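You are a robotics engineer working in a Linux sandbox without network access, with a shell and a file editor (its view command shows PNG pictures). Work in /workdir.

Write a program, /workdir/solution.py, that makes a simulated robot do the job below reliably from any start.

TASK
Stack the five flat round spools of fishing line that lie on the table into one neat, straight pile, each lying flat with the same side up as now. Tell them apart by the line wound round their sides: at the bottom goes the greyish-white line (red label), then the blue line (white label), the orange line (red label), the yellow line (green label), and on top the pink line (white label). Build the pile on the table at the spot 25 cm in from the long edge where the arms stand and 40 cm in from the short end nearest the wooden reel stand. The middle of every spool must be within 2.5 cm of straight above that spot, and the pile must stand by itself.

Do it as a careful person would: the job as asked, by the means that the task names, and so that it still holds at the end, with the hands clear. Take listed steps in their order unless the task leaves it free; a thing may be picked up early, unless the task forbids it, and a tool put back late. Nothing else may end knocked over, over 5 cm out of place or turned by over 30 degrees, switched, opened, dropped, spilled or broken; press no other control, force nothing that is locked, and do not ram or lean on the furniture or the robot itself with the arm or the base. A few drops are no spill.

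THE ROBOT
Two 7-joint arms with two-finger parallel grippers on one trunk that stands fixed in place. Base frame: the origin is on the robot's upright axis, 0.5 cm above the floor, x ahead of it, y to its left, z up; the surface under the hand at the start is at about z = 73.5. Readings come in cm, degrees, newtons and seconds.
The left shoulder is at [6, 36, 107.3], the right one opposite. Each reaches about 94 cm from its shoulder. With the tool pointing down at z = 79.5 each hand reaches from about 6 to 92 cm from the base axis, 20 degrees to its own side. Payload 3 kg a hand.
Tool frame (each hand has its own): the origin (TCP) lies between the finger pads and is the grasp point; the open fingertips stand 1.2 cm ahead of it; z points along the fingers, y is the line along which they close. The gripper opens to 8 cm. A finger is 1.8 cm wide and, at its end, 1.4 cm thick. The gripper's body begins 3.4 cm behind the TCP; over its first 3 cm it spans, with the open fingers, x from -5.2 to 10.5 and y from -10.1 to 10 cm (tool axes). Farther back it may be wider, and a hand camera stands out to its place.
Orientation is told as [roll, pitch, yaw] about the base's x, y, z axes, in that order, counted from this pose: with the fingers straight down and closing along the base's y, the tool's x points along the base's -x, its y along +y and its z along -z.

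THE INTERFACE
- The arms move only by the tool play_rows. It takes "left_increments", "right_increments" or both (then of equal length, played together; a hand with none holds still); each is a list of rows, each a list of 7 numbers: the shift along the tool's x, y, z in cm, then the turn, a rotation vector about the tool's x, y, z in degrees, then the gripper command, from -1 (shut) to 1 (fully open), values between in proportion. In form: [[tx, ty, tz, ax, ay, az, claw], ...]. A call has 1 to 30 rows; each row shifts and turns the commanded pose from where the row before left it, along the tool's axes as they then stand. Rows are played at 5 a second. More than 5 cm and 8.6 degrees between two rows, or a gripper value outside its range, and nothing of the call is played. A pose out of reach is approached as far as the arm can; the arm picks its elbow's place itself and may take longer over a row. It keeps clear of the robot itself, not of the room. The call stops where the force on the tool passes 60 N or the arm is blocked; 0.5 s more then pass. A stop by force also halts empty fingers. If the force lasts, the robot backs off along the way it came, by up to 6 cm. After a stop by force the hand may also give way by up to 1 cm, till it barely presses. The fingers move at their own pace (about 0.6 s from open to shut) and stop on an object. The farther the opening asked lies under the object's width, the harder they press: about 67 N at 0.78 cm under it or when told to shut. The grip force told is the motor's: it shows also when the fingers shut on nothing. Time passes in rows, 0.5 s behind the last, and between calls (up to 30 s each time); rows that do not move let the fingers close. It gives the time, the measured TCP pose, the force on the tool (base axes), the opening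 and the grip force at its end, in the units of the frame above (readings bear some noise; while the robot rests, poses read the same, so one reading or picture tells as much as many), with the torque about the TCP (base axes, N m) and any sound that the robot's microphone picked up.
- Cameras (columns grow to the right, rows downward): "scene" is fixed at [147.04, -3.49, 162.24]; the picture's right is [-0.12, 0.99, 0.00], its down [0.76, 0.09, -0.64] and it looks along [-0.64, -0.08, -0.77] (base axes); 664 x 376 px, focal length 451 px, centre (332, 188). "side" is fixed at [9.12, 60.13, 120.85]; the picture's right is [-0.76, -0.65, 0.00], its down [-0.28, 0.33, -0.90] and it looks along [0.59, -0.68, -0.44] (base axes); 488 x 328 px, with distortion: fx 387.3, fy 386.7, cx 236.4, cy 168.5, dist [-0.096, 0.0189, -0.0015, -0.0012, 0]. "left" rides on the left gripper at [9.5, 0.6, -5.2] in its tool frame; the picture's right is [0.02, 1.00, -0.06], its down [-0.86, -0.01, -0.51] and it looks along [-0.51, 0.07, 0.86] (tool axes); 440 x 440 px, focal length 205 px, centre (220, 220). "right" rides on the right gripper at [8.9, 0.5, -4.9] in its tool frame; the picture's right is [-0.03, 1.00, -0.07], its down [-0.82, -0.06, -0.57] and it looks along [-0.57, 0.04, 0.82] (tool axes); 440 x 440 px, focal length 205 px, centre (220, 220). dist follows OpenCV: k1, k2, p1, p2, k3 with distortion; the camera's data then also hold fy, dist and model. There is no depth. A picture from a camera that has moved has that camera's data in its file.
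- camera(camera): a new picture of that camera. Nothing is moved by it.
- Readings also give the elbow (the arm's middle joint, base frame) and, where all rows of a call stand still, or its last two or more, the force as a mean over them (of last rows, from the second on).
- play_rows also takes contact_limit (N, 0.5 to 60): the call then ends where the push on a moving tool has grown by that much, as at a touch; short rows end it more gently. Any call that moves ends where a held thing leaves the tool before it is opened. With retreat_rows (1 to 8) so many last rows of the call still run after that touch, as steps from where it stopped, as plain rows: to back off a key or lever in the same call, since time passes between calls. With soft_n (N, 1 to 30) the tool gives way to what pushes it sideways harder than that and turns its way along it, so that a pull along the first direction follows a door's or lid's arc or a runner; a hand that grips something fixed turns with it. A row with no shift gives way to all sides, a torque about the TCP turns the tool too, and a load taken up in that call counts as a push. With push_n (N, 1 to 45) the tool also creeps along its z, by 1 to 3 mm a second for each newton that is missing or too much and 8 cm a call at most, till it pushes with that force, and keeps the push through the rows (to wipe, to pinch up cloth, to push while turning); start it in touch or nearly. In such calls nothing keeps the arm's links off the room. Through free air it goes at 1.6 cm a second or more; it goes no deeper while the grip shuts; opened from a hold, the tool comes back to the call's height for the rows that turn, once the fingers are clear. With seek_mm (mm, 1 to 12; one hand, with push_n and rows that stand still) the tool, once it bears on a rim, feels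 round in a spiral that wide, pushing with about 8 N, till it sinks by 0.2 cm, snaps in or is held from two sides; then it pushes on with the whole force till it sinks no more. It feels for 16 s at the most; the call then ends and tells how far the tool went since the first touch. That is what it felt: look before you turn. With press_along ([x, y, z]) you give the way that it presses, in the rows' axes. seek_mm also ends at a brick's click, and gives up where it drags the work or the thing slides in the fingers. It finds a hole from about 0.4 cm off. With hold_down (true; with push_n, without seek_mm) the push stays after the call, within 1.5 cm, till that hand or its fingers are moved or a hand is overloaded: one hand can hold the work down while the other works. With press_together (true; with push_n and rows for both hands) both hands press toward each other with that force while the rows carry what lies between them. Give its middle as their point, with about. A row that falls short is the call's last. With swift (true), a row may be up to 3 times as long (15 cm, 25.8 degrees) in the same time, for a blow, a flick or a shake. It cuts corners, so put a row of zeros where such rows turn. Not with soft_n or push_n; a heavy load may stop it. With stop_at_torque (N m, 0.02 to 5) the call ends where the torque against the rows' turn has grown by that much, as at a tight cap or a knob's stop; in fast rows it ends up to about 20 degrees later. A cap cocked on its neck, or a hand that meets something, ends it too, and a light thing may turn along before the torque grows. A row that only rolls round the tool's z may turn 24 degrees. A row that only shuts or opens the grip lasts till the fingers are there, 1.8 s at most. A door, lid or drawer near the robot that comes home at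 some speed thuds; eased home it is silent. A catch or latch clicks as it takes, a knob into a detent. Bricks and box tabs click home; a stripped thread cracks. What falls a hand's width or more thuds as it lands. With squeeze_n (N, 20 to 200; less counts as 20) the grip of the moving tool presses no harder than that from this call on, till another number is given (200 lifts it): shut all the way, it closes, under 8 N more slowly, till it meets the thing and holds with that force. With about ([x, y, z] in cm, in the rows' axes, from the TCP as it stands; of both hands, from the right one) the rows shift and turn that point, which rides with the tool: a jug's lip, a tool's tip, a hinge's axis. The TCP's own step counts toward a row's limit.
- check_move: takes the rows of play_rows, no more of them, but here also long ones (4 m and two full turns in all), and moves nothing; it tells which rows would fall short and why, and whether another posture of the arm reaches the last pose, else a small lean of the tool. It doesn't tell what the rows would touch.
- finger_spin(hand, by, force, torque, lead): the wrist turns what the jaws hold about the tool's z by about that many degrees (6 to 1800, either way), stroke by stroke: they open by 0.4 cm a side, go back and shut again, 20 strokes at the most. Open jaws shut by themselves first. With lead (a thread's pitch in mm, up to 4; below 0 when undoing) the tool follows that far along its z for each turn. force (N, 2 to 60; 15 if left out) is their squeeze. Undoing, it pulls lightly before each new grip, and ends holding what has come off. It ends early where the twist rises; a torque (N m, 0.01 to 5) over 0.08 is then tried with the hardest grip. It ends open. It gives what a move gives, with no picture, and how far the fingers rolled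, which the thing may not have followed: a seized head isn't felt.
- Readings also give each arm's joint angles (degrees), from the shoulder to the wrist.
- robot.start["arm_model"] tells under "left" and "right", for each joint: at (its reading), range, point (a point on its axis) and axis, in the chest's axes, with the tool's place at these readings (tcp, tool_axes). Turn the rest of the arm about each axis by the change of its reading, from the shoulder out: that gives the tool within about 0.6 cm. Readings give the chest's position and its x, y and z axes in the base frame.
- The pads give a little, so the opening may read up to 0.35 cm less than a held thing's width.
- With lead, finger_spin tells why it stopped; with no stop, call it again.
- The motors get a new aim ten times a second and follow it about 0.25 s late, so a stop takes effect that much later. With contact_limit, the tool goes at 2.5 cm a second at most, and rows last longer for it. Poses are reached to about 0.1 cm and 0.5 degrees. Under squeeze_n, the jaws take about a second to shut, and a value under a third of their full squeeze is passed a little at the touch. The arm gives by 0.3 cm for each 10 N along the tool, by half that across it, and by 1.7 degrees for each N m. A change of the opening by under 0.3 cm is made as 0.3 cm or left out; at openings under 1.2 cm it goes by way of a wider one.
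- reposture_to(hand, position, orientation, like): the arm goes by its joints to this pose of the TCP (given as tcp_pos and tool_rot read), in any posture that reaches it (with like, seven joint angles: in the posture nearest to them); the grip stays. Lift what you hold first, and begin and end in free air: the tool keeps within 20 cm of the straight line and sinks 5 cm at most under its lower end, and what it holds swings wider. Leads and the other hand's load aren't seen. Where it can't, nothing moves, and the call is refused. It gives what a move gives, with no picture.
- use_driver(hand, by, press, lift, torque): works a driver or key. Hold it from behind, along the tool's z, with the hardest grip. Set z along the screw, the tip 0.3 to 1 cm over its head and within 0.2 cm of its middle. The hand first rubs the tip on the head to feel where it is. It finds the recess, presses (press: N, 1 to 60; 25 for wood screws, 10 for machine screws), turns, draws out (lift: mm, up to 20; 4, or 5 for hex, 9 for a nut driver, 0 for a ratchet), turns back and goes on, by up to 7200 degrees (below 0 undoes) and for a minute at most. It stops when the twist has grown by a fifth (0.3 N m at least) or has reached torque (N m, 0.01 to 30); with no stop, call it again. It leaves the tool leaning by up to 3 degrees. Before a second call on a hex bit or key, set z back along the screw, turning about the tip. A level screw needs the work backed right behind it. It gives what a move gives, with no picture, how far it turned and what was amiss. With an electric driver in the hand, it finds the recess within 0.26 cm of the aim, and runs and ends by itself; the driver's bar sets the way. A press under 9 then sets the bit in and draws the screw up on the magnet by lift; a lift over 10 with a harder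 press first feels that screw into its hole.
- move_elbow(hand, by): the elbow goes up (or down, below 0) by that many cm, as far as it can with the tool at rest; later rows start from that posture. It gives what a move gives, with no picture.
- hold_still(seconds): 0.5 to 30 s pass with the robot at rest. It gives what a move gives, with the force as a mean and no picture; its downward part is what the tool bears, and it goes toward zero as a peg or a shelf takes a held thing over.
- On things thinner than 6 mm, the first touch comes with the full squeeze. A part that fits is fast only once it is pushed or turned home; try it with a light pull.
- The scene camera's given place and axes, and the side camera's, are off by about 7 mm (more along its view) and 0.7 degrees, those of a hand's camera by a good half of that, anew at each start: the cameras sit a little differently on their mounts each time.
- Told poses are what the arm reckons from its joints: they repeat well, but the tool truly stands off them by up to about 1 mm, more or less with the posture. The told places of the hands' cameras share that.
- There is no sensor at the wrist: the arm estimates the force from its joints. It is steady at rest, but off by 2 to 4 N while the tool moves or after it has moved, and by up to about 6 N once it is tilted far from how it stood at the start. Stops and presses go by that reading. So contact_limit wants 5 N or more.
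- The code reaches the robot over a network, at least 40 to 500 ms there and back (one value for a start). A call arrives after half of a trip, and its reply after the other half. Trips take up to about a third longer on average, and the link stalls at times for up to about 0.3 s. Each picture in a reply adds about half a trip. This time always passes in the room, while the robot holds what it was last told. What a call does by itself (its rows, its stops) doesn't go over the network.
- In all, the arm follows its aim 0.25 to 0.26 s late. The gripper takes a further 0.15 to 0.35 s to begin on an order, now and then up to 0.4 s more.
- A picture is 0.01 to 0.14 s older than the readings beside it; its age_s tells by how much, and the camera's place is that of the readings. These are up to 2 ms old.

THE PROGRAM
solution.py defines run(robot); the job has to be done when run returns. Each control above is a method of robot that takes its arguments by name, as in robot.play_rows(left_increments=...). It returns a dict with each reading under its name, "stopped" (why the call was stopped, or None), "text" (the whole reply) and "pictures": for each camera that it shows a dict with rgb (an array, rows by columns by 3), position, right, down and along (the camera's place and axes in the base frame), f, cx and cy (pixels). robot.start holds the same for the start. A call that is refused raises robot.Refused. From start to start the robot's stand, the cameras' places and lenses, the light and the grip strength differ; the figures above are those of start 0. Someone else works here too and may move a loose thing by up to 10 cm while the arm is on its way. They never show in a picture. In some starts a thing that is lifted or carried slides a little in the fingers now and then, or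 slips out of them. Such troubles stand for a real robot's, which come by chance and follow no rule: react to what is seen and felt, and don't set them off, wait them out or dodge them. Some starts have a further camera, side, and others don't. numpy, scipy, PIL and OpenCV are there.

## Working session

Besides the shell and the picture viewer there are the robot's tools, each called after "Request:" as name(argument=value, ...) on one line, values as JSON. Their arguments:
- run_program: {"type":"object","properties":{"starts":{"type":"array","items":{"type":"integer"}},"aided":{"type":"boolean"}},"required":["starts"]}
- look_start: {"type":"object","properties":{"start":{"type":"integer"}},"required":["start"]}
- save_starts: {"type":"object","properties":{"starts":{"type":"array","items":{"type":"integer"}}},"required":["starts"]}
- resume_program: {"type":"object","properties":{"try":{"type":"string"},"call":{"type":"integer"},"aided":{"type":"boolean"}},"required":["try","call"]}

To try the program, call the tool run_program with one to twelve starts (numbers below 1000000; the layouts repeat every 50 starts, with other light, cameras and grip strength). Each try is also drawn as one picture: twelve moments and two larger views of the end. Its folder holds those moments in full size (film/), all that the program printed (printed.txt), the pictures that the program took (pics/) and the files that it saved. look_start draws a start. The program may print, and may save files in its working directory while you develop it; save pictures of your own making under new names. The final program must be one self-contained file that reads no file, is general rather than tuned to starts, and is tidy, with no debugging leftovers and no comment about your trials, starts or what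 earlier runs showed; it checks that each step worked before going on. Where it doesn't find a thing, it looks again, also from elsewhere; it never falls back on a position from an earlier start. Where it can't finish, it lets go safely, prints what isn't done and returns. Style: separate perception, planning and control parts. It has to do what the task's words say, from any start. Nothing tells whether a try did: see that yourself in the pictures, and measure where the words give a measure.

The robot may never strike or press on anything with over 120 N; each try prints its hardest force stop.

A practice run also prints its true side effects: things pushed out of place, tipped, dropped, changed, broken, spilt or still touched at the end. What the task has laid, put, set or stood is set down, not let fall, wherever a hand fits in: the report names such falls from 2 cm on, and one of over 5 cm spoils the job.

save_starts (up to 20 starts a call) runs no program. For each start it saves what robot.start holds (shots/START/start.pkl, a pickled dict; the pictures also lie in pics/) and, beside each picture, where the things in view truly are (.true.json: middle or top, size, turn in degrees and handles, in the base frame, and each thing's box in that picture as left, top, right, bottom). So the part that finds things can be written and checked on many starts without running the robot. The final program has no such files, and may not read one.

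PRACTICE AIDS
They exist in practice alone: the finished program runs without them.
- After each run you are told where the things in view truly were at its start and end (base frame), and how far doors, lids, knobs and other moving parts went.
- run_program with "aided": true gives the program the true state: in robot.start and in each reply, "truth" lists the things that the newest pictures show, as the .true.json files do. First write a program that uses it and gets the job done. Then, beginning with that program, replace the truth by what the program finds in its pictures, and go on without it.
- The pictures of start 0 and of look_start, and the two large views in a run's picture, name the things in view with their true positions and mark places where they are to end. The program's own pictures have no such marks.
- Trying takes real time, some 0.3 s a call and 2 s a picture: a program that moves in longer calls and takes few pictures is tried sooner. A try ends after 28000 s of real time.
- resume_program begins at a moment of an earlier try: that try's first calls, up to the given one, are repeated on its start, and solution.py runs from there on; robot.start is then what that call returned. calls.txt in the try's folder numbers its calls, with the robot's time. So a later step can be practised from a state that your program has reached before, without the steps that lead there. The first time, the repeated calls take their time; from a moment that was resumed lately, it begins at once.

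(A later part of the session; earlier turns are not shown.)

View /tmp/a.png

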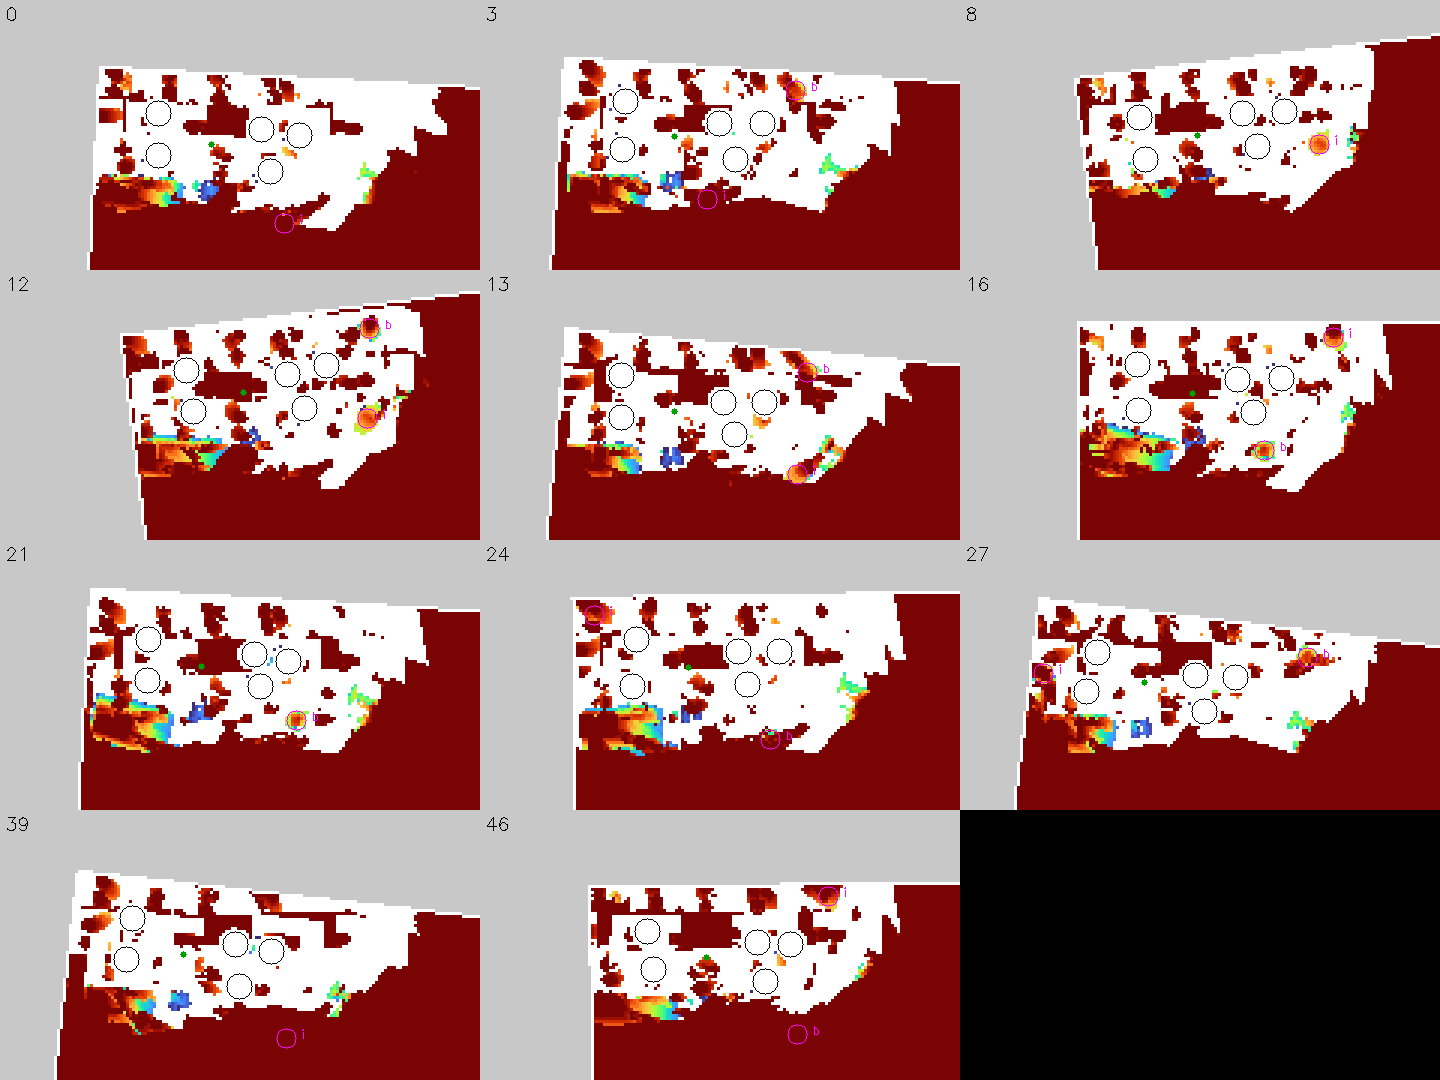

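```bash
cd /workdir && cat build.sh && cat src/a_head.py && cat src/b_see.py
```

```text
#!/bin/bash
# build.sh shim|debug|final
cd /workdir/src
case $1 in
 shim) cat a_head.py b_shim.py c_plan.py d_control.py z_debug.py;;
 debug) cat a_head.py b_see.py c_plan.py d_control.py z_debug.py;;
 final) cat a_head.py b_see.py c_plan.py d_control.py;;
esac > /workdir/solution.py
python3 -m py_compile /workdir/solution.py
"""Stack five spools of fishing line on a spot measured from the table's edges.

A spool is wider than a gripper opens, so both hands clasp it from opposite
sides, each with its two fingertips. Where two hands have no room, one hand
first slides the spool into the open by a light press on its top.

Units are cm, degrees and newtons. A hand's pose is (x, y, height over the
table, yaw, lean); yaw is the way its camera faces.
"""
from collections import namedtuple
from itertools import product

import cv2
import numpy as np
from scipy import ndimage
from scipy.optimize import least_squares, linear_sum_assignment
from scipy.spatial.transform import Rotation

ORDER = ("greyish-white", "blue", "orange", "yellow", "pink")
FROM_LONG_EDGE, FROM_SHORT_END = 25.0, 40.0

# Rough sizes to begin with; heights and the clasp's width are settled by touch.
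RADIUS, ROUGH_THICKNESS, ROUGH_TABLE_Z = 4.5, 2.4, 74.0

SIDE = {"left": 1, "right": -1}
AREA = (np.array([20.0, -75.0]), np.array([110.0, 85.0]))   # corners of the mapped area


class Setback(Exception):
    """A step did not work; the scene has to be looked at again."""


def heading(angle):
    return np.stack([np.cos(np.radians(angle)), np.sin(np.radians(angle))], axis=-1)


def bearing(vectors):
    return np.degrees(np.arctan2(vectors[..., 1], vectors[..., 0]))


def norm(vectors):
    return np.linalg.norm(vectors, axis=-1)


def unit(vectors):
    return vectors / norm(vectors)[..., None]


def tool_axes(roll, pitch, yaw):
    turn = Rotation.from_euler("xyz", [roll, pitch, yaw], degrees=True)
    return turn.as_matrix() @ np.diag([-1.0, 1.0, -1.0])


# ---------------------------------------------------------------- perception

PIXEL = 0.2             # of the pictures that are laid flat on the spools' tops
HOLE_RADIUS, LABEL_RADIUS, LINE_RADIUS = 0.6, 3.8, 4.0
TABLE_COLOUR = np.array([1.1, 1.0, 0.82])
GREY, RED, GREEN = (1.0, 1.0, 1.0), (1.0, 0.32, 0.28), (0.55, 1.0, 0.6)
LINE_COLOURS = unit(np.array([GREY, (0.25, 0.55, 1.0), (1.0, 0.5, 0.2), (1.0, 1.0, 0.25), (1.0, 0.55, 0.72)]))
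LABEL_COLOURS = unit(np.array([RED, GREY, RED, GREEN, GREY]))
FINGER_ANGLE = 49.0     # beyond this angle from the tool's axis a camera sees its own hand


def grid(low, high, step):
    return np.stack(np.meshgrid(*map(np.arange, low, high, (step, step)), indexing="ij"), axis=-1)


def lifted(xy, z):
    return np.insert(xy, 2, z, axis=-1)


class View:
    """A picture from a hand's camera, with its geometry."""

    def __init__(self, hand, picture, hand_axes):
        self.hand, self.hand_axes = hand, hand_axes
        self.raw = self.rgb = np.asarray(picture["rgb"], np.float32)
        self.focal, self.middle = picture["f"], np.array([picture["cx"], picture["cy"]]) - 0.5
        self.told = (np.array(picture["position"]),
                     np.column_stack([picture[name] for name in ("right", "down", "along")]))
        self.position, self.axes = self.told

    def correct(self, mount):
        """Allows for the camera's shift and turn on its bracket, given in the tool frame."""
        self.position = self.told[0] + self.hand_axes @ mount[:3]
        turn = Rotation.from_rotvec(self.hand_axes @ mount[3:], degrees=True)
        self.axes = turn.as_matrix() @ self.told[1]

    def project(self, points):
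        ahead = (points - self.position) @ self.axes
        return self.middle + self.focal * ahead[..., :2] / np.maximum(ahead[..., 2:], 1e-2)

    def sample(self, points, image=None):
        """The picture's values at a 2-D array of points, and which points are in view."""
        pixels = self.project(points).astype(np.float32)
        inside = (np.abs(pixels - self.middle) < self.middle - 1).all(axis=-1)
        sine, cosine = heading(90 - FINGER_ANGLE)
        clear = (points - self.position) @ (self.hand_axes @ [cosine, 0, sine]) > 0
        values = cv2.remap(self.rgb if image is None else image, pixels, None, cv2.INTER_LINEAR,
                           borderMode=cv2.BORDER_REPLICATE)
        return values, inside & clear


def ring_mean(image, inner, outer, pattern=np.ones_like):
    """The mean over a ring round each pixel, weighted by a pattern of twice the angle."""
    span = (np.ceil(outer / PIXEL) + 1) * PIXEL
    offsets = grid([-span] * 2, [span + PIXEL / 2] * 2, PIXEL)
    ring = np.clip(np.minimum(norm(offsets) - inner, outer - norm(offsets)) / PIXEL + 0.5, 0, 1)
    kernel = ring * pattern(2 * np.arctan2(offsets[..., 1], offsets[..., 0])) / ring.sum()
    return cv2.filter2D(np.float32(image), -1, kernel)


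def find_discs(view, z, low, high):
    """The centres of spool tops at the height z: each a round rim about a dark hole."""
    cells = grid(low, high, PIXEL)
    flat, seen = view.sample(lifted(cells, z))
    smooth = cv2.GaussianBlur(flat, (0, 0), 1.0)
    du, dv = (np.gradient(smooth, PIXEL, axis=axis) for axis in (0, 1))
    strength = (du ** 2 + dv ** 2).sum(axis=-1) + 0.04
    rim = (LABEL_RADIUS - 0.3, RADIUS + 0.1)
    roundness = (ring_mean(seen * (du ** 2 - dv ** 2).sum(axis=-1) / strength, *rim, np.cos)
                 + ring_mean(seen * (2 * du * dv).sum(axis=-1) / strength, *rim, np.sin))
    light = np.log(flat.max(axis=-1) + 0.05)
    hole = ring_mean(light, HOLE_RADIUS + 0.1, HOLE_RADIUS + 0.5) - ring_mean(light, -1, HOLE_RADIUS)
    score = seen * np.maximum(roundness, 0) * np.sqrt(np.maximum(hole, 0))
    peaks = score == ndimage.maximum_filter(score, int(2 * RADIUS / PIXEL))
    return cells[peaks & seen & (roundness > 0.35) & (hole > 0.15)]


def find_spools(views, z, window, spread, least):
    """Discs on which at least so many views agree, the best seen first.

    Each is a list of sightings (view, centre).
    """
    sightings = [(view, centre) for view in views for centre in find_discs(view, z, *window)]
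    groups = []
    while sightings:
        centres = np.array([centre for _, centre in sightings])
        near = norm(centres[:, None] - centres) < spread
        members = near[near.sum(axis=1).argmax()]
        if members.sum() < least:
            break
        groups.append([sighting for sighting, member in zip(sightings, members) if member])
        apart = norm(centres - centre_of(groups[-1])) > 1.5 * RADIUS
        sightings = [sighting for sighting, keep in zip(sightings, apart) if keep]
    return groups


def centre_of(sightings):
    return np.median([centre for _, centre in sightings], axis=0)


def mismatch(sightings, z):
    """How unlike each spool of ORDER a disc is, by its line and by its label."""
    lines, widths, labels = [], [], []
    for view, centre in sightings:
        away = view.position - [*centre, z]
        ring = centre + np.array([1.8, 2.4, 3.0])[:, None, None] * heading(np.arange(0, 360, 10))
        colours, seen = view.sample(lifted(ring, z))
        labels.append(np.median(colours[seen], axis=0))
        # The top flange hides the upper part of the line.
        band = ROUGH_THICKNESS - 0.5 - (RADIUS - LINE_RADIUS) * away[2] / (norm(away[:2]) + 0.1)
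        width = band * view.focal * norm(away[:2]) / norm(away) ** 2
        arc = centre + LINE_RADIUS * heading(bearing(away) + np.arange(-40, 41, 5))
        colours, seen = view.sample(lifted(arc, z - ROUGH_THICKNESS + 0.25 + band / 2)[None])
        if width > 2 and seen.all():
            lines.append(np.median(colours[0], axis=0))
            widths.append(width ** 2)
    least_glare = sorted(labels, key=sum)[len(labels) // 4]
    cost = 0.5 * norm(LABEL_COLOURS - unit(least_glare + 0.01))
    if lines:
        cost += norm(LINE_COLOURS - unit(np.average(lines, axis=0, weights=widths) + 0.01))
    return cost


def calibrate(groups, z):
    """The cameras' mount errors and the tops' height that make all sightings agree."""
    sightings = [(index, view, view.project(lifted(centre, z)))
                 for index, group in enumerate(groups) for view, centre in group]

    def unpack(values):
        return dict(zip(SIDE, values[:12].reshape(2, 6))), values[12], values[13:].reshape(-1, 2)

    def errors(values):
        mounts, top, centres = unpack(values)
        misses = []
        for index, view, pixel in sightings:
            view.correct(mounts[view.hand])
            misses.extend(view.project(np.append(centres[index], top)) - pixel)
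        return np.concatenate([np.divide(misses, 0.6), values[:12] / 0.3])

    guess = np.concatenate([np.zeros(12), [z], *map(centre_of, groups)])
    return unpack(least_squares(errors, guess, loss="soft_l1", f_scale=2.0, max_nfev=15).x)[:2]


def table_colour(views, z):
    """The table's colour as one camera shows it."""
    samples = [view.sample(lifted(grid((48, -30), (75, 45), 1.0), z)) for view in views]
    return np.median(np.concatenate([colours[seen] for colours, seen in samples]), axis=0)


def table_mask(view):
    """1 where a picture shows bare table: its tint, in light or shade, and no edges."""
    colour = np.log(cv2.GaussianBlur(view.rgb, (0, 0), 1.2) / TABLE_COLOUR + 0.02)
    light = colour.mean(axis=-1)
    plain = np.hypot(*np.gradient(light)) < 0.04
    return np.float32((norm(colour - light[..., None]) < 0.08) & (light > -0.7) & (light < 0.45) & plain)


class Table:
    """The table's corner at the arms' long edge and the short end within their reach."""

    def __init__(self, views, z):
        step = 0.25
        cells = grid(*AREA, step)
        samples = [view.sample(lifted(cells, z), table_mask(view)) for view in views]
        looks = sum(seen for _, seen in samples)
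        bare = sum(mask * seen for mask, seen in samples) > 0.4 * looks
        slope = np.stack(np.gradient(ndimage.gaussian_filter(np.float32(bare), 1.5), step), axis=-1)
        edge = (norm(slope) > 0.05) & ndimage.binary_erosion(looks > 0, iterations=6)
        points, slope = cells[edge], slope[edge] * step ** 2

        def border(inward, among=slice(None)):
            """Length and offset of the longest straight border with the table on its inward side."""
            counts, bins = np.histogram(points[among] @ inward, np.arange(-120, 120, 0.1),
                                        weights=slope[among] @ inward)
            lengths = ndimage.gaussian_filter1d(counts, 4) * 14
            return lengths.max(), bins[lengths.argmax()] + 0.05

        angle = max(np.arange(-25, 25, 0.1), key=lambda angle: border(heading(angle))[0])
        self.inward = heading(angle)
        long_length, long_offset = border(self.inward)
        front = points @ self.inward - long_offset < 45
        self.along = max(heading(angle + np.array([90, -90])), key=lambda way: border(way, front)[0])
        short_length, short_offset = border(self.along, front)
        self.lengths = long_length, short_length
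        if long_length < 40 or short_length < 15:
            raise Setback("the table's edges were not found")
        self.corner = long_offset * self.inward + short_offset * self.along
        self.goal = self.corner + FROM_LONG_EDGE * self.inward + FROM_SHORT_END * self.along

    def inset(self, xy):
        return np.minimum((xy - self.corner) @ self.inward, (xy - self.corner) @ self.along)


def map_heights(views, z, table, spool_centres):
    """An upper bound on the height of other things, for each square cm of AREA.

    Space is empty wherever some camera sees bare table through it.
    """
    cells = grid(*AREA, 1.0)
    masks = [table_mask(view) for view in views]
    heights = np.zeros(cells.shape[:2])
    for level in np.arange(0.5, 26):
        empty = np.zeros(heights.shape, bool)
        for view, mask in zip(views, masks):
            bare, seen = view.sample(lifted(cells, z + level), mask)
            empty |= seen & (bare > 0.9)
        heights[~empty] = level + 0.5
    heights[table.inset(cells) < 1] = 0
    heights[norm(cells[:, :, None] - spool_centres).min(axis=-1) < RADIUS + 1] = 0
    return heights


class Scene:
    """What is known of the table, the spools and the other things, from a first set of views."""

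    def __init__(self, views):
        self.gains = {hand: TABLE_COLOUR / table_colour([v for v in views if v.hand == hand], ROUGH_TABLE_Z)
                      for hand in SIDE}
        self.mounts = {hand: np.zeros(6) for hand in SIDE}
        self.thickness = ROUGH_THICKNESS
        self.prepare(views)
        groups = find_spools(views, ROUGH_TABLE_Z + self.thickness, AREA, 2.5, 3)[:len(ORDER)]
        if len(groups) < 3:
            raise Setback("the spools were not found")
        self.mounts, top = calibrate(groups, ROUGH_TABLE_Z + self.thickness)
        self.table_z = top - self.thickness
        self.prepare(views)
        self.table = Table(views, self.table_z)
        self.centres = np.zeros((len(ORDER), 2))
        self.levels = np.zeros(len(ORDER), int)
        if not self.update(views):
            raise Setback("not every spool was found")
        self.heights = map_heights(views, self.table_z, self.table, self.centres)

    def prepare(self, views):
        for view in views:
            view.correct(self.mounts[view.hand])
            view.rgb = np.float32(view.raw * self.gains[view.hand])

    def settle_heights(self, table, top):
        """Takes the heights that were felt in place of those that were seen."""
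        for mount in self.mounts.values():
            mount[2] -= top - self.thickness
        self.table_z += table
        self.thickness = top - table

    def top(self, index):
        return (self.levels[index] + 1) * self.thickness

    def others(self, index):
        return [(self.centres[i], self.top(i)) for i in range(len(ORDER)) if i != index]

    def stacked(self):
        """How many spools, from the bottom up, are in their places."""
        placed = (self.levels == np.arange(len(ORDER))) & (norm(self.centres - self.table.goal) < 0.9)
        return int(np.cumprod(placed).sum())

    def spool_near(self, views, centre, level):
        """The sightings of a spool that lies flat at that level over that point, or None."""
        z = self.table_z + (level + 1) * self.thickness
        groups = find_spools(views, z, (centre - 11, centre + 11), 1.2, min(len(views), 2))
        return next((group for group in groups if norm(centre_of(group) - centre) < RADIUS), None)

    def update(self, views):
        """Finds the pile's top and the loose spools; tells whether all are accounted for."""
        self.prepare(views)
        piled, pile_top = 0, None
        for level in range(self.levels.max(), 0, -1):
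            pile_top = self.spool_near(views, self.table.goal, level)
            if pile_top:
                piled = level + 1
                break
        z = self.table_z + self.thickness
        groups = [group for group in find_spools(views, z, AREA, 1.2, 2)
                  if self.table.inset(centre_of(group)) > 0
                  and not (piled and norm(centre_of(group) - self.table.goal) < 1.8 * RADIUS)]
        if len(groups) < len(ORDER) - piled:
            return False
        if piled < len(ORDER):
            found = np.array([centre_of(group) for group in groups])
            cost = np.array([mismatch(group, z) + 0.3 / len(group) for group in groups]).T
            cost += 0.03 * np.minimum(norm(self.centres[:, None] - found), 12)
            self.centres[piled:] = found[linear_sum_assignment(cost[piled:])[1]]
            self.levels[piled:] = 0
        if piled:
            self.centres[piled - 1] = centre_of(pile_top)
        return True

    def close_look(self, index, views):
        """Measures a spool from nearby, makes sure of its colours and gives how far off it was."""
        self.prepare(views)
        group = self.spool_near(views, self.centres[index], self.levels[index])
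        if not group:
            return np.inf
        moved = norm(centre_of(group) - self.centres[index])
        self.centres[index] = centre_of(group)
        cost = mismatch(group, self.table_z + self.top(index))
        other = int(cost.argmin())
        if len(group) > 1 and other > index and cost[other] < cost[index] - 0.15:
            self.centres[[index, other]] = self.centres[[other, index]]
            return np.inf
        return moved
```

```bash
cd /workdir && cat src/c_plan.py
```

```text
# ------------------------------------------------------------------ planning

OPENING = 4.0           # between the fingers of a hand, all the time
FINGERTIP = 1.2         # the fingertips stand this far ahead of the TCP
FINGER_HALF_WIDTH = 0.9
LEAN = 18.0             # clasping hands lean apart to make room for the wrists
CLASP_HEIGHT = 2.1      # of the TCP over the underside of a clasped spool
OPEN_GAP = 1.2          # between fingertips and rim on the way down and up
TRAVEL_HEIGHT = 30.0
AMPLE, TIGHT = 3.0, 1.2     # clearance: more is of no use, less is not tried
SPOOL_CREDIT = 1.2      # spools are known this much better than the mapped things

SHOULDER = np.array([6.0, 36.0, 107.3 - ROUGH_TABLE_Z])
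HAND_LENGTH, WRIST_OFFSET = 20.7, 8.8
FOLDED, STRETCHED = 28.0, 70.5      # shoulder to wrist; folded arms crowd each other
HAND_BOXES = (          # x, y and z ranges in the tool frame
    ((-1.0, 1.0), (2.0, 4.0), (-3.4, 1.2)),         # fingers
    ((-1.0, 1.0), (-4.0, -2.0), (-3.4, 1.2)),
    ((-3.0, 3.0), (-10.2, 10.2), (-11.0, -3.4)),    # palm
    ((-5.2, 10.2), (-3.0, 3.0), (-6.4, -4.4)),      # camera and its bracket
    ((-5.2, 13.0), (-3.0, 3.0), (-11.0, -6.4)),
    ((-6.0, 6.0), (-9.0, 9.0), (-22.0, -11.0)),     # flange
)
HAND_POINTS = np.array([
    (x, y, z) for xs, ys, zs in HAND_BOXES
    for x in np.linspace(*xs, int(np.ceil(np.ptp(xs) / 3)) + 1)
    for y in np.linspace(*ys, int(np.ceil(np.ptp(ys) / 3)) + 1) for z in zs])

Slide = namedtuple("Slide", "hand yaw lean to")
Carry = namedtuple("Carry", "pick_axis place_axis height")


def clasp(centre, height, axis, gap):
    """Poses of both hands facing each other, their fingertips `gap` off a spool's rim."""
    out = np.sqrt(RADIUS ** 2 - (OPENING / 2) ** 2) + gap
    out += heading(LEAN) @ [FINGER_HALF_WIDTH, FINGERTIP]
    return {hand: np.array([*(centre + side * out * heading(axis + 90)),
                            height, axis - 90 * side, LEAN])
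            for hand, side in SIDE.items()}


def fingers_on(centre, height, yaw, lean):
    """The pose that brings a hand's fingertips down to that height."""
    return np.array([*centre, height + tip_drop(lean), yaw, lean])


def tip_drop(lean):
    return heading(abs(lean)) @ [FINGERTIP, FINGER_HALF_WIDTH]


def arm_shape(hand, pose, shifts):
    """Spheres that cover a hand and its wrist, for each of the pose's sideways shifts.

    Gives their centres, their radii and the wrist's distance from the shoulder.
    """
    axes = tool_axes(0, -pose[4], pose[3])
    tcp = pose[:3] + np.pad(shifts, ((0, 0), (0, 1)))
    shoulder = SHOULDER * [1, SIDE[hand], 1]
    head = tcp - HAND_LENGTH * axes[:, 2]
    elbow = 0.6 * shoulder + 0.4 * head + [0, 0, 20]
    back = unit((elbow - head) @ axes[:, :2] @ axes[:, :2].T)
    inward = SIDE[hand] * np.cross(back, axes[:, 2])
    wrist = head + WRIST_OFFSET * back
    arm = np.stack([wrist + 7 * inward, wrist + 2 * inward, wrist - 3 * inward,
                    wrist + 3 * inward + 10 * unit(elbow - wrist)], axis=1)
    centres = np.concatenate([tcp[:, None] + HAND_POINTS @ axes.T, arm], axis=1)
    radii = np.concatenate([np.zeros(len(HAND_POINTS)), [6.5, 6.5, 6.5, 9.0]])
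    return centres, radii, norm(wrist - shoulder)


class Planner:
    """Chooses moves by their clearance from the mapped things and from `spools`,
    a list of (centre, height of the top)."""

    def __init__(self, table, heights):
        self.table = table
        solid = heights[:, :, None] > np.arange(50) + 0.25
        self.distance = ndimage.distance_transform_edt(~solid) - 0.5

    def clearance(self, centres, radii, spools):
        cells = np.moveaxis(centres - [*AREA[0], 0.5], -1, 0)
        room = ndimage.map_coordinates(self.distance, cells, order=1, mode="nearest")
        for centre, top in spools:
            beside = norm(centres[..., :2] - centre) - RADIUS
            room = np.minimum(room, np.maximum(beside, centres[..., 2] - top) + SPOOL_CREDIT)
        return room - radii

    def hand_room(self, poses, spools, shifts=((0.0, 0.0),)):
        """The hands' clearance, also from the ends of their reach, at each shift of their poses."""
        rooms = []
        for hand, pose in poses.items():
            centres, radii, stretch = arm_shape(hand, pose, np.asarray(shifts))
            rooms += [self.clearance(centres, radii, spools).min(axis=1), 1.2 * (STRETCHED - stretch)]
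            if len(poses) == 2:
                rooms.append((stretch - FOLDED) / 4)
        return np.min(rooms, axis=0)

    def slide_shifts(self, centre, spools):
        """Straight slides on which a spool meets nothing and stays well on the table."""
        shifts = heading(np.arange(0, 360, 10))[:, None] * np.arange(0, 36, 1.5)[:, None]
        track = centre + shifts
        room = self.clearance(np.insert(track, 2, 1.0, axis=-1), RADIUS, spools)
        room = np.minimum(room, self.table.inset(track) - RADIUS - 1.0)
        free = np.logical_and.accumulate(room > np.minimum(room[:, :1] - 0.2, AMPLE - 0.5), axis=1)
        return shifts[free & (norm(shifts) > 2.5)]

    def slide(self, centre, shift, top, spools):
        """The best hand and posture for a slide, and the clearance that they leave."""
        track = np.linspace(0, 1, int(norm(shift) / 3) + 2)[:, None] * shift
        options = []
        for hand, side in SIDE.items():
            for yaw, lean in product(-side * np.arange(-60, 121, 20), (0, 15, -15, -30)):
                room = self.hand_room({hand: fingers_on(centre, top, yaw, lean)}, spools, track).min()
                awkward = 0.002 * (abs(yaw) + 4 * abs(lean) - side * centre[1])
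                options.append((worth(room) - awkward, room, Slide(hand, yaw, lean, centre + shift)))
        return max(options, key=lambda option: option[0])[1:]

    def touches(self, spools):
        """A spool and a bare place beside it that one upright hand can touch alike."""
        options = []
        for (index, (centre, top)), hand, yaw in product(enumerate(spools), SIDE, (-60, 0, 60)):
            shifts = (RADIUS + 7) * heading(np.arange(0, 360, 20))
            bare = self.hand_room({hand: fingers_on(centre, 0, yaw, 0)}, spools, shifts)
            above = self.hand_room({hand: fingers_on(centre, top, yaw, 0)}, [])
            room = np.minimum(np.minimum(bare, above), self.table.inset(centre + shifts) - 8)
            options.append((worth(room.max()) - 0.001 * abs(yaw),
                            index, hand, yaw, centre + shifts[room.argmax()]))
        return max(options, key=lambda option: option[0])[1:]

    def carry(self, centre, pick_axis, place_axis, lowest, spools):
        """The lowest clear way for a clasped spool to the goal, and the clearance on it."""
        options = []
        for height in lowest + np.array([0.0, 2.0, 4.0, 8.0, 16.0, 24.0]):
            room = np.inf
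            for *xy, axis in np.linspace([*centre, pick_axis], [*self.table.goal, place_axis], 12):
                rim = np.insert(xy + RADIUS * heading(np.arange(0, 360, 30)), 2, height, axis=1)
                poses = clasp(np.array(xy), height + CLASP_HEIGHT, axis, 0.0)
                room = min(room, self.hand_room(poses, spools)[0],
                           self.clearance(rim, 0.0, spools).min())
            options.append((worth(room) - 0.15 * (height - lowest), room,
                            Carry(pick_axis, place_axis, height)))
            if room > AMPLE - 0.1:
                break
        return max(options, key=lambda option: option[0])[1:]

    def transfer(self, centre, base, thickness, pile_top, spools, avoid):
        """How to get a spool onto the pile: a Carry, or a Slide that leads to one.

        `base` is the height of its underside; `avoid` lists clasps, as (centre, axis),
        that have failed. Gives None where there is no room for either.
        """
        goal = self.table.goal
        axes = np.arange(-50, 51, 10)
        shifts = np.zeros((1, 2))
        if base == 0:
            shifts = np.vstack([shifts, self.slide_shifts(centre, spools)])

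        def clasp_room(at, underside, moves):
            rooms = np.array([
                self.hand_room(clasp(at, underside + CLASP_HEIGHT, axis, OPEN_GAP), spools, moves)
                for axis in axes])
            skew = np.abs(axes[:, None] - bearing(at + moves))
            return np.where(skew < 46, rooms, -np.inf), 0.004 * skew

        pick_room, cost = clasp_room(centre, base, shifts)
        place_room, place_cost = (a[:, 0] for a in clasp_room(goal, pile_top, shifts[:1]))
        cost += 0.4 * (norm(shifts) > 0) + 0.01 * norm(shifts)
        for at, axis in avoid:
            cost += 1.0 * (np.abs(axes[:, None] - axis) < 15) * (norm(centre + shifts - at) < 4)
        promise = worth(pick_room) - cost
        lowest = max(base, pile_top) + AMPLE - SPOOL_CREDIT
        best, best_score, slides = None, -np.inf, {0: (np.inf, None)}
        for flat in np.argsort(-promise, axis=None)[:150]:
            a, s = np.unravel_index(flat, promise.shape)
            if promise[a, s] <= best_score + 0.05:
                break
            b = np.argmax(worth(place_room) - place_cost - 0.002 * np.abs(axes - axes[a]))
            if s not in slides:
                slides[s] = self.slide(centre, shifts[s], thickness, spools)
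            slide_room, slide = slides[s]
            way_room, carry = self.carry(centre + shifts[s], axes[a], axes[b], lowest, spools)
            score = promise[a, s] + worth(slide_room) + worth(way_room)
            score -= 0.15 * (carry.height - lowest)
            if min(pick_room[a, s], place_room[b], slide_room, way_room) > TIGHT and score > best_score:
                best, best_score = slide or carry, score
        return best

    def make_room(self, centre, top, spools, needed):
        """A Slide that takes a spool well away from the `needed` places, or None."""
        shifts = self.slide_shifts(centre, spools)
        before = min(norm(centre - place) for place in needed)
        after = np.min([norm(centre + shifts - place) for place in needed], axis=0)
        gain = np.minimum(after, 4 * RADIUS) - before - 0.1 * norm(shifts)
        for s in np.argsort(-gain)[:30]:
            room, slide = self.slide(centre, shifts[s], top, spools)
            if gain[s] > 1 and room > TIGHT:
                return slide
        return None


def worth(room):
    """What a clearance counts for: 0 at best, falling steeply once it is short of ample."""
    return np.minimum(room - AMPLE, 0) + 0.05 * np.minimum(room - 2 * AMPLE, 0)
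```

```bash
cd /workdir && cat src/d_control.py && cat src/z_debug.py && cat src/b_shim.py
```

```text
# ------------------------------------------------------------------- control

ROW_TURN = 8.0
GUARD_FORCE, TOUCH_FORCE = 12.0, 6.0
CLASP_FORCE, HELD_FORCE = 13.0, 4.0
TIGHTEST_GAP = -1.5     # the arms give a little, so the fingertips aim inside the rim
HOVER = 11.0            # of the TCP over a spool's top, for a close look
SURVEY_HEIGHT = 39.0
# Viewpoints of the left hand as (x, y, yaw); the right hand mirrors them.
VIEWPOINTS = ((62, 20, -90), (72, 16, -170), (73, 36, -130), (60, 48, -90), (42, 46, -20), (42, 16, 0))
PARKING = (42, 52, 0)
MAX_SETBACKS = 10


def mirrored(x, y, yaw):
    return {hand: np.array([x, side * y, SURVEY_HEIGHT, side * yaw, 0.0])
            for hand, side in SIDE.items()}


class Hands:
    """Moves the hands through poses and keeps track of what they were last told."""

    def __init__(self, robot):
        self.robot = robot
        self.state = robot.start
        self.table_z = ROUGH_TABLE_Z
        self.told = {hand: self.measured(hand) for hand in SIDE}
        self.gap, self.idle_squeeze = OPEN_GAP, 0.0

    def measured(self, hand):
        return np.array(self.state[f"{hand}_tcp_pos"]), tool_axes(*self.state[f"{hand}_tool_rot"])

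    def pose(self, hand):
        (x, y, z), axes = self.told[hand]
        yaw = bearing(-axes[:, 0])
        middle = -45 * SIDE[hand]       # of the wrist's range
        yaw = (yaw - middle + 180) % 360 - 180 + middle
        return np.array([x, y, z - self.table_z, yaw, np.degrees(np.arcsin(-axes[2, 0]))])

    def row(self, hand, pose):
        position, axes = self.told[hand]
        self.told[hand] = pose[:3] + [0, 0, self.table_z], tool_axes(0, -pose[4], pose[3])
        shift = axes.T @ (self.told[hand][0] - position)
        turn = Rotation.from_matrix(axes.T @ self.told[hand][1]).as_rotvec(degrees=True)
        return [*shift.tolist(), *turn.tolist(), OPENING / 4 - 1]

    def rows(self, waypoints):
        return {f"{hand}_increments": [self.row(hand, poses[hand]) for poses in waypoints]
                for hand in waypoints[0]}

    def can_follow(self, waypoints):
        told = dict(self.told)
        answer = self.robot.check_move(**self.rows(waypoints))
        self.told = told
        return "fall short" not in answer["text"]

    def follow(self, waypoints, **options):
        """Plays one row for each waypoint; tells whether the hands got to the last."""
        for first in range(0, len(waypoints), 30):
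            try:
                self.state = self.robot.play_rows(**self.rows(waypoints[first:first + 30]), **options)
                stopped = self.state["stopped"]
            except self.robot.Refused:
                stopped = True
            if stopped or any(norm(self.measured(hand)[0] - self.told[hand][0]) > 1.5
                              for hand in waypoints[0]):
                self.told.update({hand: self.measured(hand) for hand in waypoints[0]})
                return False
        return True

    def try_move(self, targets, step=4.0, **options):
        starts = {hand: self.pose(hand) for hand in targets}
        ways = {hand: targets[hand] - starts[hand] for hand in targets}
        count = int(max(max(norm(way[:3]) / step, norm(way[3:]) / ROW_TURN)
                        for way in ways.values())) + 1
        return self.follow([{hand: starts[hand] + ways[hand] * (i + 1) / count for hand in targets}
                            for i in range(count)], **options)

    def move(self, targets, step=4.0, **options):
        if not self.try_move(targets, step, **options):
            raise Setback("a hand was held up on its way")

    def lower(self, targets, step=2.0):
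        self.move(targets, step, contact_limit=GUARD_FORCE)

    def rise(self):
        """Takes the hands straight up to where they pass over everything."""
        low = {hand: self.pose(hand) for hand in SIDE if self.pose(hand)[2] < TRAVEL_HEIGHT - 1}
        if low:
            self.move(at_height(low, TRAVEL_HEIGHT), 3.0)

    def travel(self, targets):
        """Goes up, across and, feeling for anything in the way, down."""
        self.rise()
        if all(pose[2] >= TRAVEL_HEIGHT for pose in targets.values()):
            self.move(targets)
        else:
            self.move({**mirrored(*PARKING), **at_height(targets, TRAVEL_HEIGHT)})
            self.lower(targets)

    def touch(self, hand, expected, doubt):
        """Lowers the fingertips onto a surface and gives its height."""
        here = {hand: self.pose(hand)}
        drop = tip_drop(here[hand][4])
        self.lower(at_height(here, expected + drop + doubt))
        if self.try_move(at_height(here, expected + drop - doubt), 0.1, contact_limit=TOUCH_FORCE):
            raise Setback("the fingers did not meet the surface")
        return self.pose(hand)[2] - drop

    def middle(self):
        """The clasping hands' middle as (x, y, height, axis)."""
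        return (self.pose("left") + self.pose("right"))[:4] / 2

    def squeeze(self):
        """The force with which the clasping hands are pushed apart."""
        apart = np.subtract(self.state["left_force"], self.state["right_force"])
        return apart[:2] @ heading(self.middle()[3] + 90) / 2 - self.idle_squeeze

    def close_in(self, centre, height, axis):
        """Brings the hands together till they hold something; tells whether they do."""
        self.idle_squeeze += self.squeeze()
        for gap in np.linspace(-0.5, TIGHTEST_GAP, 6):
            self.gap = gap
            self.move(clasp(centre, height, axis, gap), 0.21)
            if self.squeeze() > CLASP_FORCE:
                return True
        return False

    def bear(self, centre, height, axis, step, **options):
        """Moves the clasping hands as one; tells whether they arrived."""
        start, end = self.middle(), np.array([*centre, height, axis])
        count = int(max(norm((end - start)[:3]) / step, abs(axis - start[3]) / 3)) + 2
        return self.follow([clasp(at[:2], at[2], at[3], self.gap)
                            for at in np.linspace(start, end, count)[1:]], **options)

    def let_go(self):
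        poses = {hand: self.pose(hand) for hand in SIDE}
        for pose in poses.values():
            pose[:2] -= (OPEN_GAP - self.gap) * heading(pose[3])
        self.try_move(poses, 0.3)


def at_height(poses, height):
    return {hand: np.array([*pose[:2], height, *pose[3:]]) for hand, pose in poses.items()}


class Job:
    """Looks, plans and acts, one checked step at a time."""

    def __init__(self, robot):
        self.robot = robot
        self.hands = Hands(robot)
        self.scene = None
        self.planner = None
        self.touched = False
        self.failed_clasps = []

    def look(self, hands=tuple(SIDE)):
        return [View(hand, self.robot.camera(camera=hand)["pictures"][hand], self.hands.measured(hand)[1])
                for hand in hands]

    def survey(self, offset):
        """Finds the table, the spools and whatever else stands about."""
        views = []
        for x, y, yaw in VIEWPOINTS:
            self.hands.travel(mirrored(x - offset, y + offset, yaw))
            views += self.look()
        self.scene = Scene(views)
        self.hands.table_z = self.scene.table_z
        self.planner = Planner(self.scene.table, self.scene.heights)

    def review(self):
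        """Finds the pile and the loose spools again, from more viewpoints if need be."""
        x, y = self.scene.table.goal
        overview = {hand: pose + [0, y, 0, 0, 0] for hand, pose in mirrored(x - 12, 18, 0).items()}
        views = []
        for poses in [overview] + [mirrored(*point) for point in VIEWPOINTS]:
            self.hands.travel(poses)
            views += self.look()
            if self.scene.update(views):
                return
        raise Setback("not every spool can be seen lying flat")

    def approach(self, index, poses_over):
        """Hovers over a spool until a close look finds it right under the hands."""
        self.hands.travel(poses_over(self.scene.centres[index]))
        if self.scene.close_look(index, self.look(tuple(poses_over(self.scene.centres[index])))) > 1.2:
            raise Setback(f"the {ORDER[index]} spool has moved")
        return self.scene.centres[index].copy()

    def press(self, index, hand, yaw, lean):
        """Sets one hand's fingertips on top of a spool and gives the top's height."""
        top = self.scene.thickness
        centre = self.approach(index, lambda xy: {hand: fingers_on(xy, top + HOVER, yaw, lean)})
        self.hands.lower({hand: fingers_on(centre, top + 4, yaw, lean)})
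        return self.hands.touch(hand, top, 0.7 if self.touched else 1.5)

    def feel_heights(self):
        """Touches a spool's top and the bare table."""
        index, hand, yaw, bare = self.planner.touches(self.scene.others(None))
        top = self.press(index, hand, yaw, 0)
        self.hands.travel({hand: fingers_on(bare, 4.0, yaw, 0)})
        table = self.hands.touch(hand, top - ROUGH_THICKNESS, 1.0)
        if abs(top - table - ROUGH_THICKNESS) > 0.5:
            raise Setback("the heights felt do not fit a spool")
        self.scene.settle_heights(table, top)
        self.hands.table_z = self.scene.table_z
        self.touched = True

    def slide(self, index, slide):
        """Draws a spool over the table under one hand's fingertips."""
        top = self.press(index, slide.hand, slide.yaw, slide.lean)
        end = fingers_on(slide.to, top - 0.2, slide.yaw, slide.lean)
        self.hands.move(at_height({slide.hand: self.hands.pose(slide.hand)}, end[2]))
        self.hands.move({slide.hand: end}, 1.0, contact_limit=20)
        self.scene.centres[index] = slide.to

    def carry(self, index, carry):
        """Clasps a spool between both hands and sets it on the pile."""
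        hands, scene, name = self.hands, self.scene, ORDER[index]
        axis, goal = carry.pick_axis, scene.table.goal
        hover = scene.top(index) + HOVER
        centre = self.approach(index, lambda xy: clasp(xy, hover, axis, OPEN_GAP))
        low = scene.top(index) - scene.thickness + CLASP_HEIGHT
        high = carry.height + CLASP_HEIGHT
        down = index * scene.thickness + CLASP_HEIGHT
        route = [(centre, low, axis), (centre, high, axis),
                 (goal, high, carry.place_axis), (goal, down + 0.7, carry.place_axis)]
        self.failed_clasps.append((centre, axis))
        if not hands.can_follow([clasp(*stop, TIGHTEST_GAP) for stop in route]):
            raise Setback(f"the arms cannot carry the {name} spool that way")
        hands.lower(clasp(centre, low + 2.5, axis, OPEN_GAP))
        hands.lower(clasp(centre, low, axis, OPEN_GAP), 0.2)
        try:
            if not hands.close_in(*route[0]):
                raise Setback(f"the {name} spool was not between the hands")
            for leg, step in enumerate((1.0, 1.2, 0.4)):
                arrived = hands.bear(*route[leg + 1], step)
                if hands.squeeze() < HELD_FORCE:
                    raise Setback(f"the {name} spool slipped out")
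                if not arrived:
                    for stop in route[leg::-1]:
                        hands.bear(*stop, 0.8)
                    raise Setback(f"the {name} spool was held up and put back")
            hands.bear(goal, down - 0.4, carry.place_axis, 0.1, contact_limit=TOUCH_FORCE)
        finally:
            hands.let_go()
        self.failed_clasps.pop()
        scene.centres[index], scene.levels[index] = goal, index

    def step(self):
        """Does the next thing that brings the lowest missing spool nearer to its place."""
        scene = self.scene
        index = scene.stacked()
        move = self.planner.transfer(
            scene.centres[index], scene.top(index) - scene.thickness, scene.thickness,
            index * scene.thickness, scene.others(index), self.failed_clasps)
        if isinstance(move, Carry):
            return self.carry(index, move)
        if move:
            return self.slide(index, move)
        needed = [scene.table.goal, scene.centres[index]]
        for other in sorted(range(index + 1, len(ORDER)),
                            key=lambda i: norm(scene.centres[i] - needed).min()):
            move = self.planner.make_room(scene.centres[other], scene.thickness, scene.others(other), needed)
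            if move:
                return self.slide(other, move)
        raise Setback(f"there is no room to take the {ORDER[index]} spool")

    def work(self):
        """Builds the pile; gives what is left undone, or None."""
        setbacks, trouble = 0, "it took too many moves"
        for _ in range(40):
            try:
                if self.scene is None:
                    self.survey(2.0 * (setbacks % 4))
                else:
                    self.review()
                if self.scene.stacked() == len(ORDER):
                    return None
                if self.touched:
                    self.step()
                else:
                    self.feel_heights()
            except Setback as setback:
                print("Looking again:", setback)
                setbacks, trouble = setbacks + 1, setback
                if setbacks == MAX_SETBACKS:
                    break
        done = self.scene.stacked() if self.scene else 0
        return f"not on the pile: {', '.join(ORDER[done:])} ({trouble})"


def run(robot):
    job = Job(robot)
    undone = job.work()
    if undone:
        job.hands.try_move(at_height({hand: job.hands.pose(hand) for hand in SIDE}, SURVEY_HEIGHT))
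        print("Not finished;", undone)
    else:
        print("All five spools are stacked on the spot.")


# ---- practice-only recording
import pickle as _pk, time as _tm
_run=run
def run(robot):
    log=open('log.txt','w'); rec=[]; T=globals().get('TRUTH',{})
    def P(*a): print(*a,file=log); log.flush()
    globals()['LOG']=P
    np.set_printoptions(precision=2,suppress=True,linewidth=200)
    T['start']=T['now']=robot.start.get('truth'); T['all']=list(T['start'] or [])
    st={'last':robot.start,'tag':'','n':0}
    def sp(r): return [(np.round(t['centre'],1).tolist(),t['tilt']) for t in r.get('truth') or [] if 'line spool' in t['name'] and min(t['size'])<3]
    class Proxy:
        start=robot.start; Refused=robot.Refused
        def __getattr__(s,k): return getattr(robot,k)
        def play_rows(s,**k):
            st['n']+=1
            try: r=robot.play_rows(**k)
            except robot.Refused as e:
                P('   REFUSED',e); raise
            st['last']=r
            P('      #%d t%.0f'%(st['n'],r['t']),*[f"{h[0]} {r[h+'_tcp_pos']} {r[h+'_tool_rot']} F{r[h+'_force']}" for h in SIDE if h+'_increments' in k],k.get('contact_limit',''),('STOP '+r['stopped']) if r['stopped'] else '',*[x for x in r['text'].split('\n') if 'sound' in x or 'heard' in x])
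            return r
        def check_move(s,**k):
            st['n']+=1; r=robot.check_move(**k); P('      check',r['text'][:200]); return r
        def camera(s,camera):
            st['n']+=1
            r=robot.camera(camera=camera); p=dict(r['pictures'][camera])
            p['png']=cv2.imencode('.png',p.pop('rgb'))[1]
            if r.get('truth'):
                T['now']=r['truth']; T['all']+=r['truth']
            rec.append(dict(tag=st['tag'],n=st['n'],hand=camera,pic=p,truth=r.get('truth'),state={k:v for k,v in st['last'].items() if k not in('pictures','truth','text','arm_model')}))
            return r
    def wrap(cls,name,tag=False,after=None):
        if not hasattr(cls,name): return
        f=getattr(cls,name); f=getattr(f,'orig',f)
        def g(self,*a,**k):
            t0=_tm.process_time()
            if tag:
                st['tag']=name+(str(a[0]) if a and isinstance(a[0],(int,np.integer)) else ''); P('>',name,*a)
            try: r=f(self,*a,**k)
            except Setback as e:
                P('  SETBACK in',name,e); raise
            if after: P('  ',name,'->',after(self,r,a),'cpu %.1f'%(_tm.process_time()-t0))
            return r
        g.orig=f; setattr(cls,name,g)
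    for n in ('survey','review','feel_heights','slide','carry'): wrap(Job,n,tag=True)
    wrap(Planner,'transfer',after=lambda s,r,a:r); wrap(Planner,'make_room',after=lambda s,r,a:r)
    wrap(Hands,'touch',after=lambda s,r,a:round(r+s.table_z,2))
    wrap(Scene,'__init__',after=lambda s,r,a:('goal',s.table.goal,'z',round(s.table_z,2),s.centres.round(1).tolist()))
    wrap(Scene,'update',after=lambda s,r,a:(r,s.centres.round(1).tolist(),s.levels,'pic',len(rec)))
    wrap(Scene,'close_look',after=lambda s,r,a:(r,s.centres[a[0]],'pic',len(rec)))
    wrap(Scene,'settle_heights',after=lambda s,r,a:(s.table_z,s.thickness))
    try: _run(Proxy())
    finally:
        P('END t',st['last']['t'])
        _pk.dump(dict(rec=rec,truth=T['start']),open('rec.pkl','wb'))
# ---- truth stand-in for perception (practice only)
TRUTH={}
class View:
    def __init__(s,hand,picture,tcp,axes): s.hand=hand
class Table:
    def __init__(s,corner,inward,along):
        s.corner,s.inward,s.along=corner,inward,along; s.goal=corner+25*inward+40*along
    def inset(s,xy): return np.minimum((xy-s.corner)@s.inward,(xy-s.corner)@s.along)
def _sp(): return [t for t in TRUTH['now'] if 'line spool' in t['name'] and min(t['size'])<3]
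class Scene:
    def __init__(s,views):
        th=TRUTH['all']
        tb=[t for t in th if t['name']=='right table end'][0]
        a=np.radians(tb['yaw']+90); ex=np.array([np.cos(a),np.sin(a)]); ey=np.array([-ex[1],ex[0]])
        s.table_z=tb['top'][2]; s.table=Table(np.array(tb['top'][:2])-40*ex-38*ey,ex,ey)
        s.centres=np.array([t['centre'][:2] for t in TRUTH['start'] if 'line spool' in t['name'] and min(t['size'])<3])
        s.levels=np.zeros(5,int); s.thickness=2.4; s.z0=s.table_z
        g=np.stack(np.meshgrid(np.arange(AREA[0][0],AREA[1][0]),np.arange(AREA[0][1],AREA[1][1]),indexing='ij'),-1)
        s.heights=np.zeros(g.shape[:2])
        for t in th:
            if 'centre' not in t or 'size' not in t or ('line spool' in t['name'] and min(t['size'])<3) or t['centre'][2]<s.table_z: continue
            d=g-t['centre'][:2]; u=heading(t['yaw']); v=heading(t['yaw']+90)
            m=(np.abs(d@u)<t['size'][0]/2+.3)&(np.abs(d@v)<t['size'][1]/2+.3)
            s.heights[m]=np.maximum(s.heights[m],t['centre'][2]+t['size'][2]/2-s.table_z)
    def top(s,i): return (s.levels[i]+1)*s.thickness
    def others(s,i): return [(s.centres[j],s.top(j)) for j in range(5) if j!=i]
    def stacked(s):
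        n=0
        while n<5 and s.levels[n]==n and norm(s.centres[n]-s.table.goal)<1: n+=1
        return n
    def update(s,views):
        c=np.array([t['centre'] for t in _sp()])
        mine=np.c_[s.centres,s.z0+1.2+2.4*s.levels]
        r,k=linear_sum_assignment(np.sqrt(norm(mine[:,None]-c[None])))
        s.centres[r]=c[k,:2]; s.levels[r]=np.round((c[k,2]-s.z0-1.2)/2.4)
        return True
    def close_look(s,i,views):
        old=s.centres[i].copy(); s.update(views); return norm(s.centres[i]-old)
    def settle_heights(s,table,top):
        s.table_z+=table; s.thickness=top-table
```

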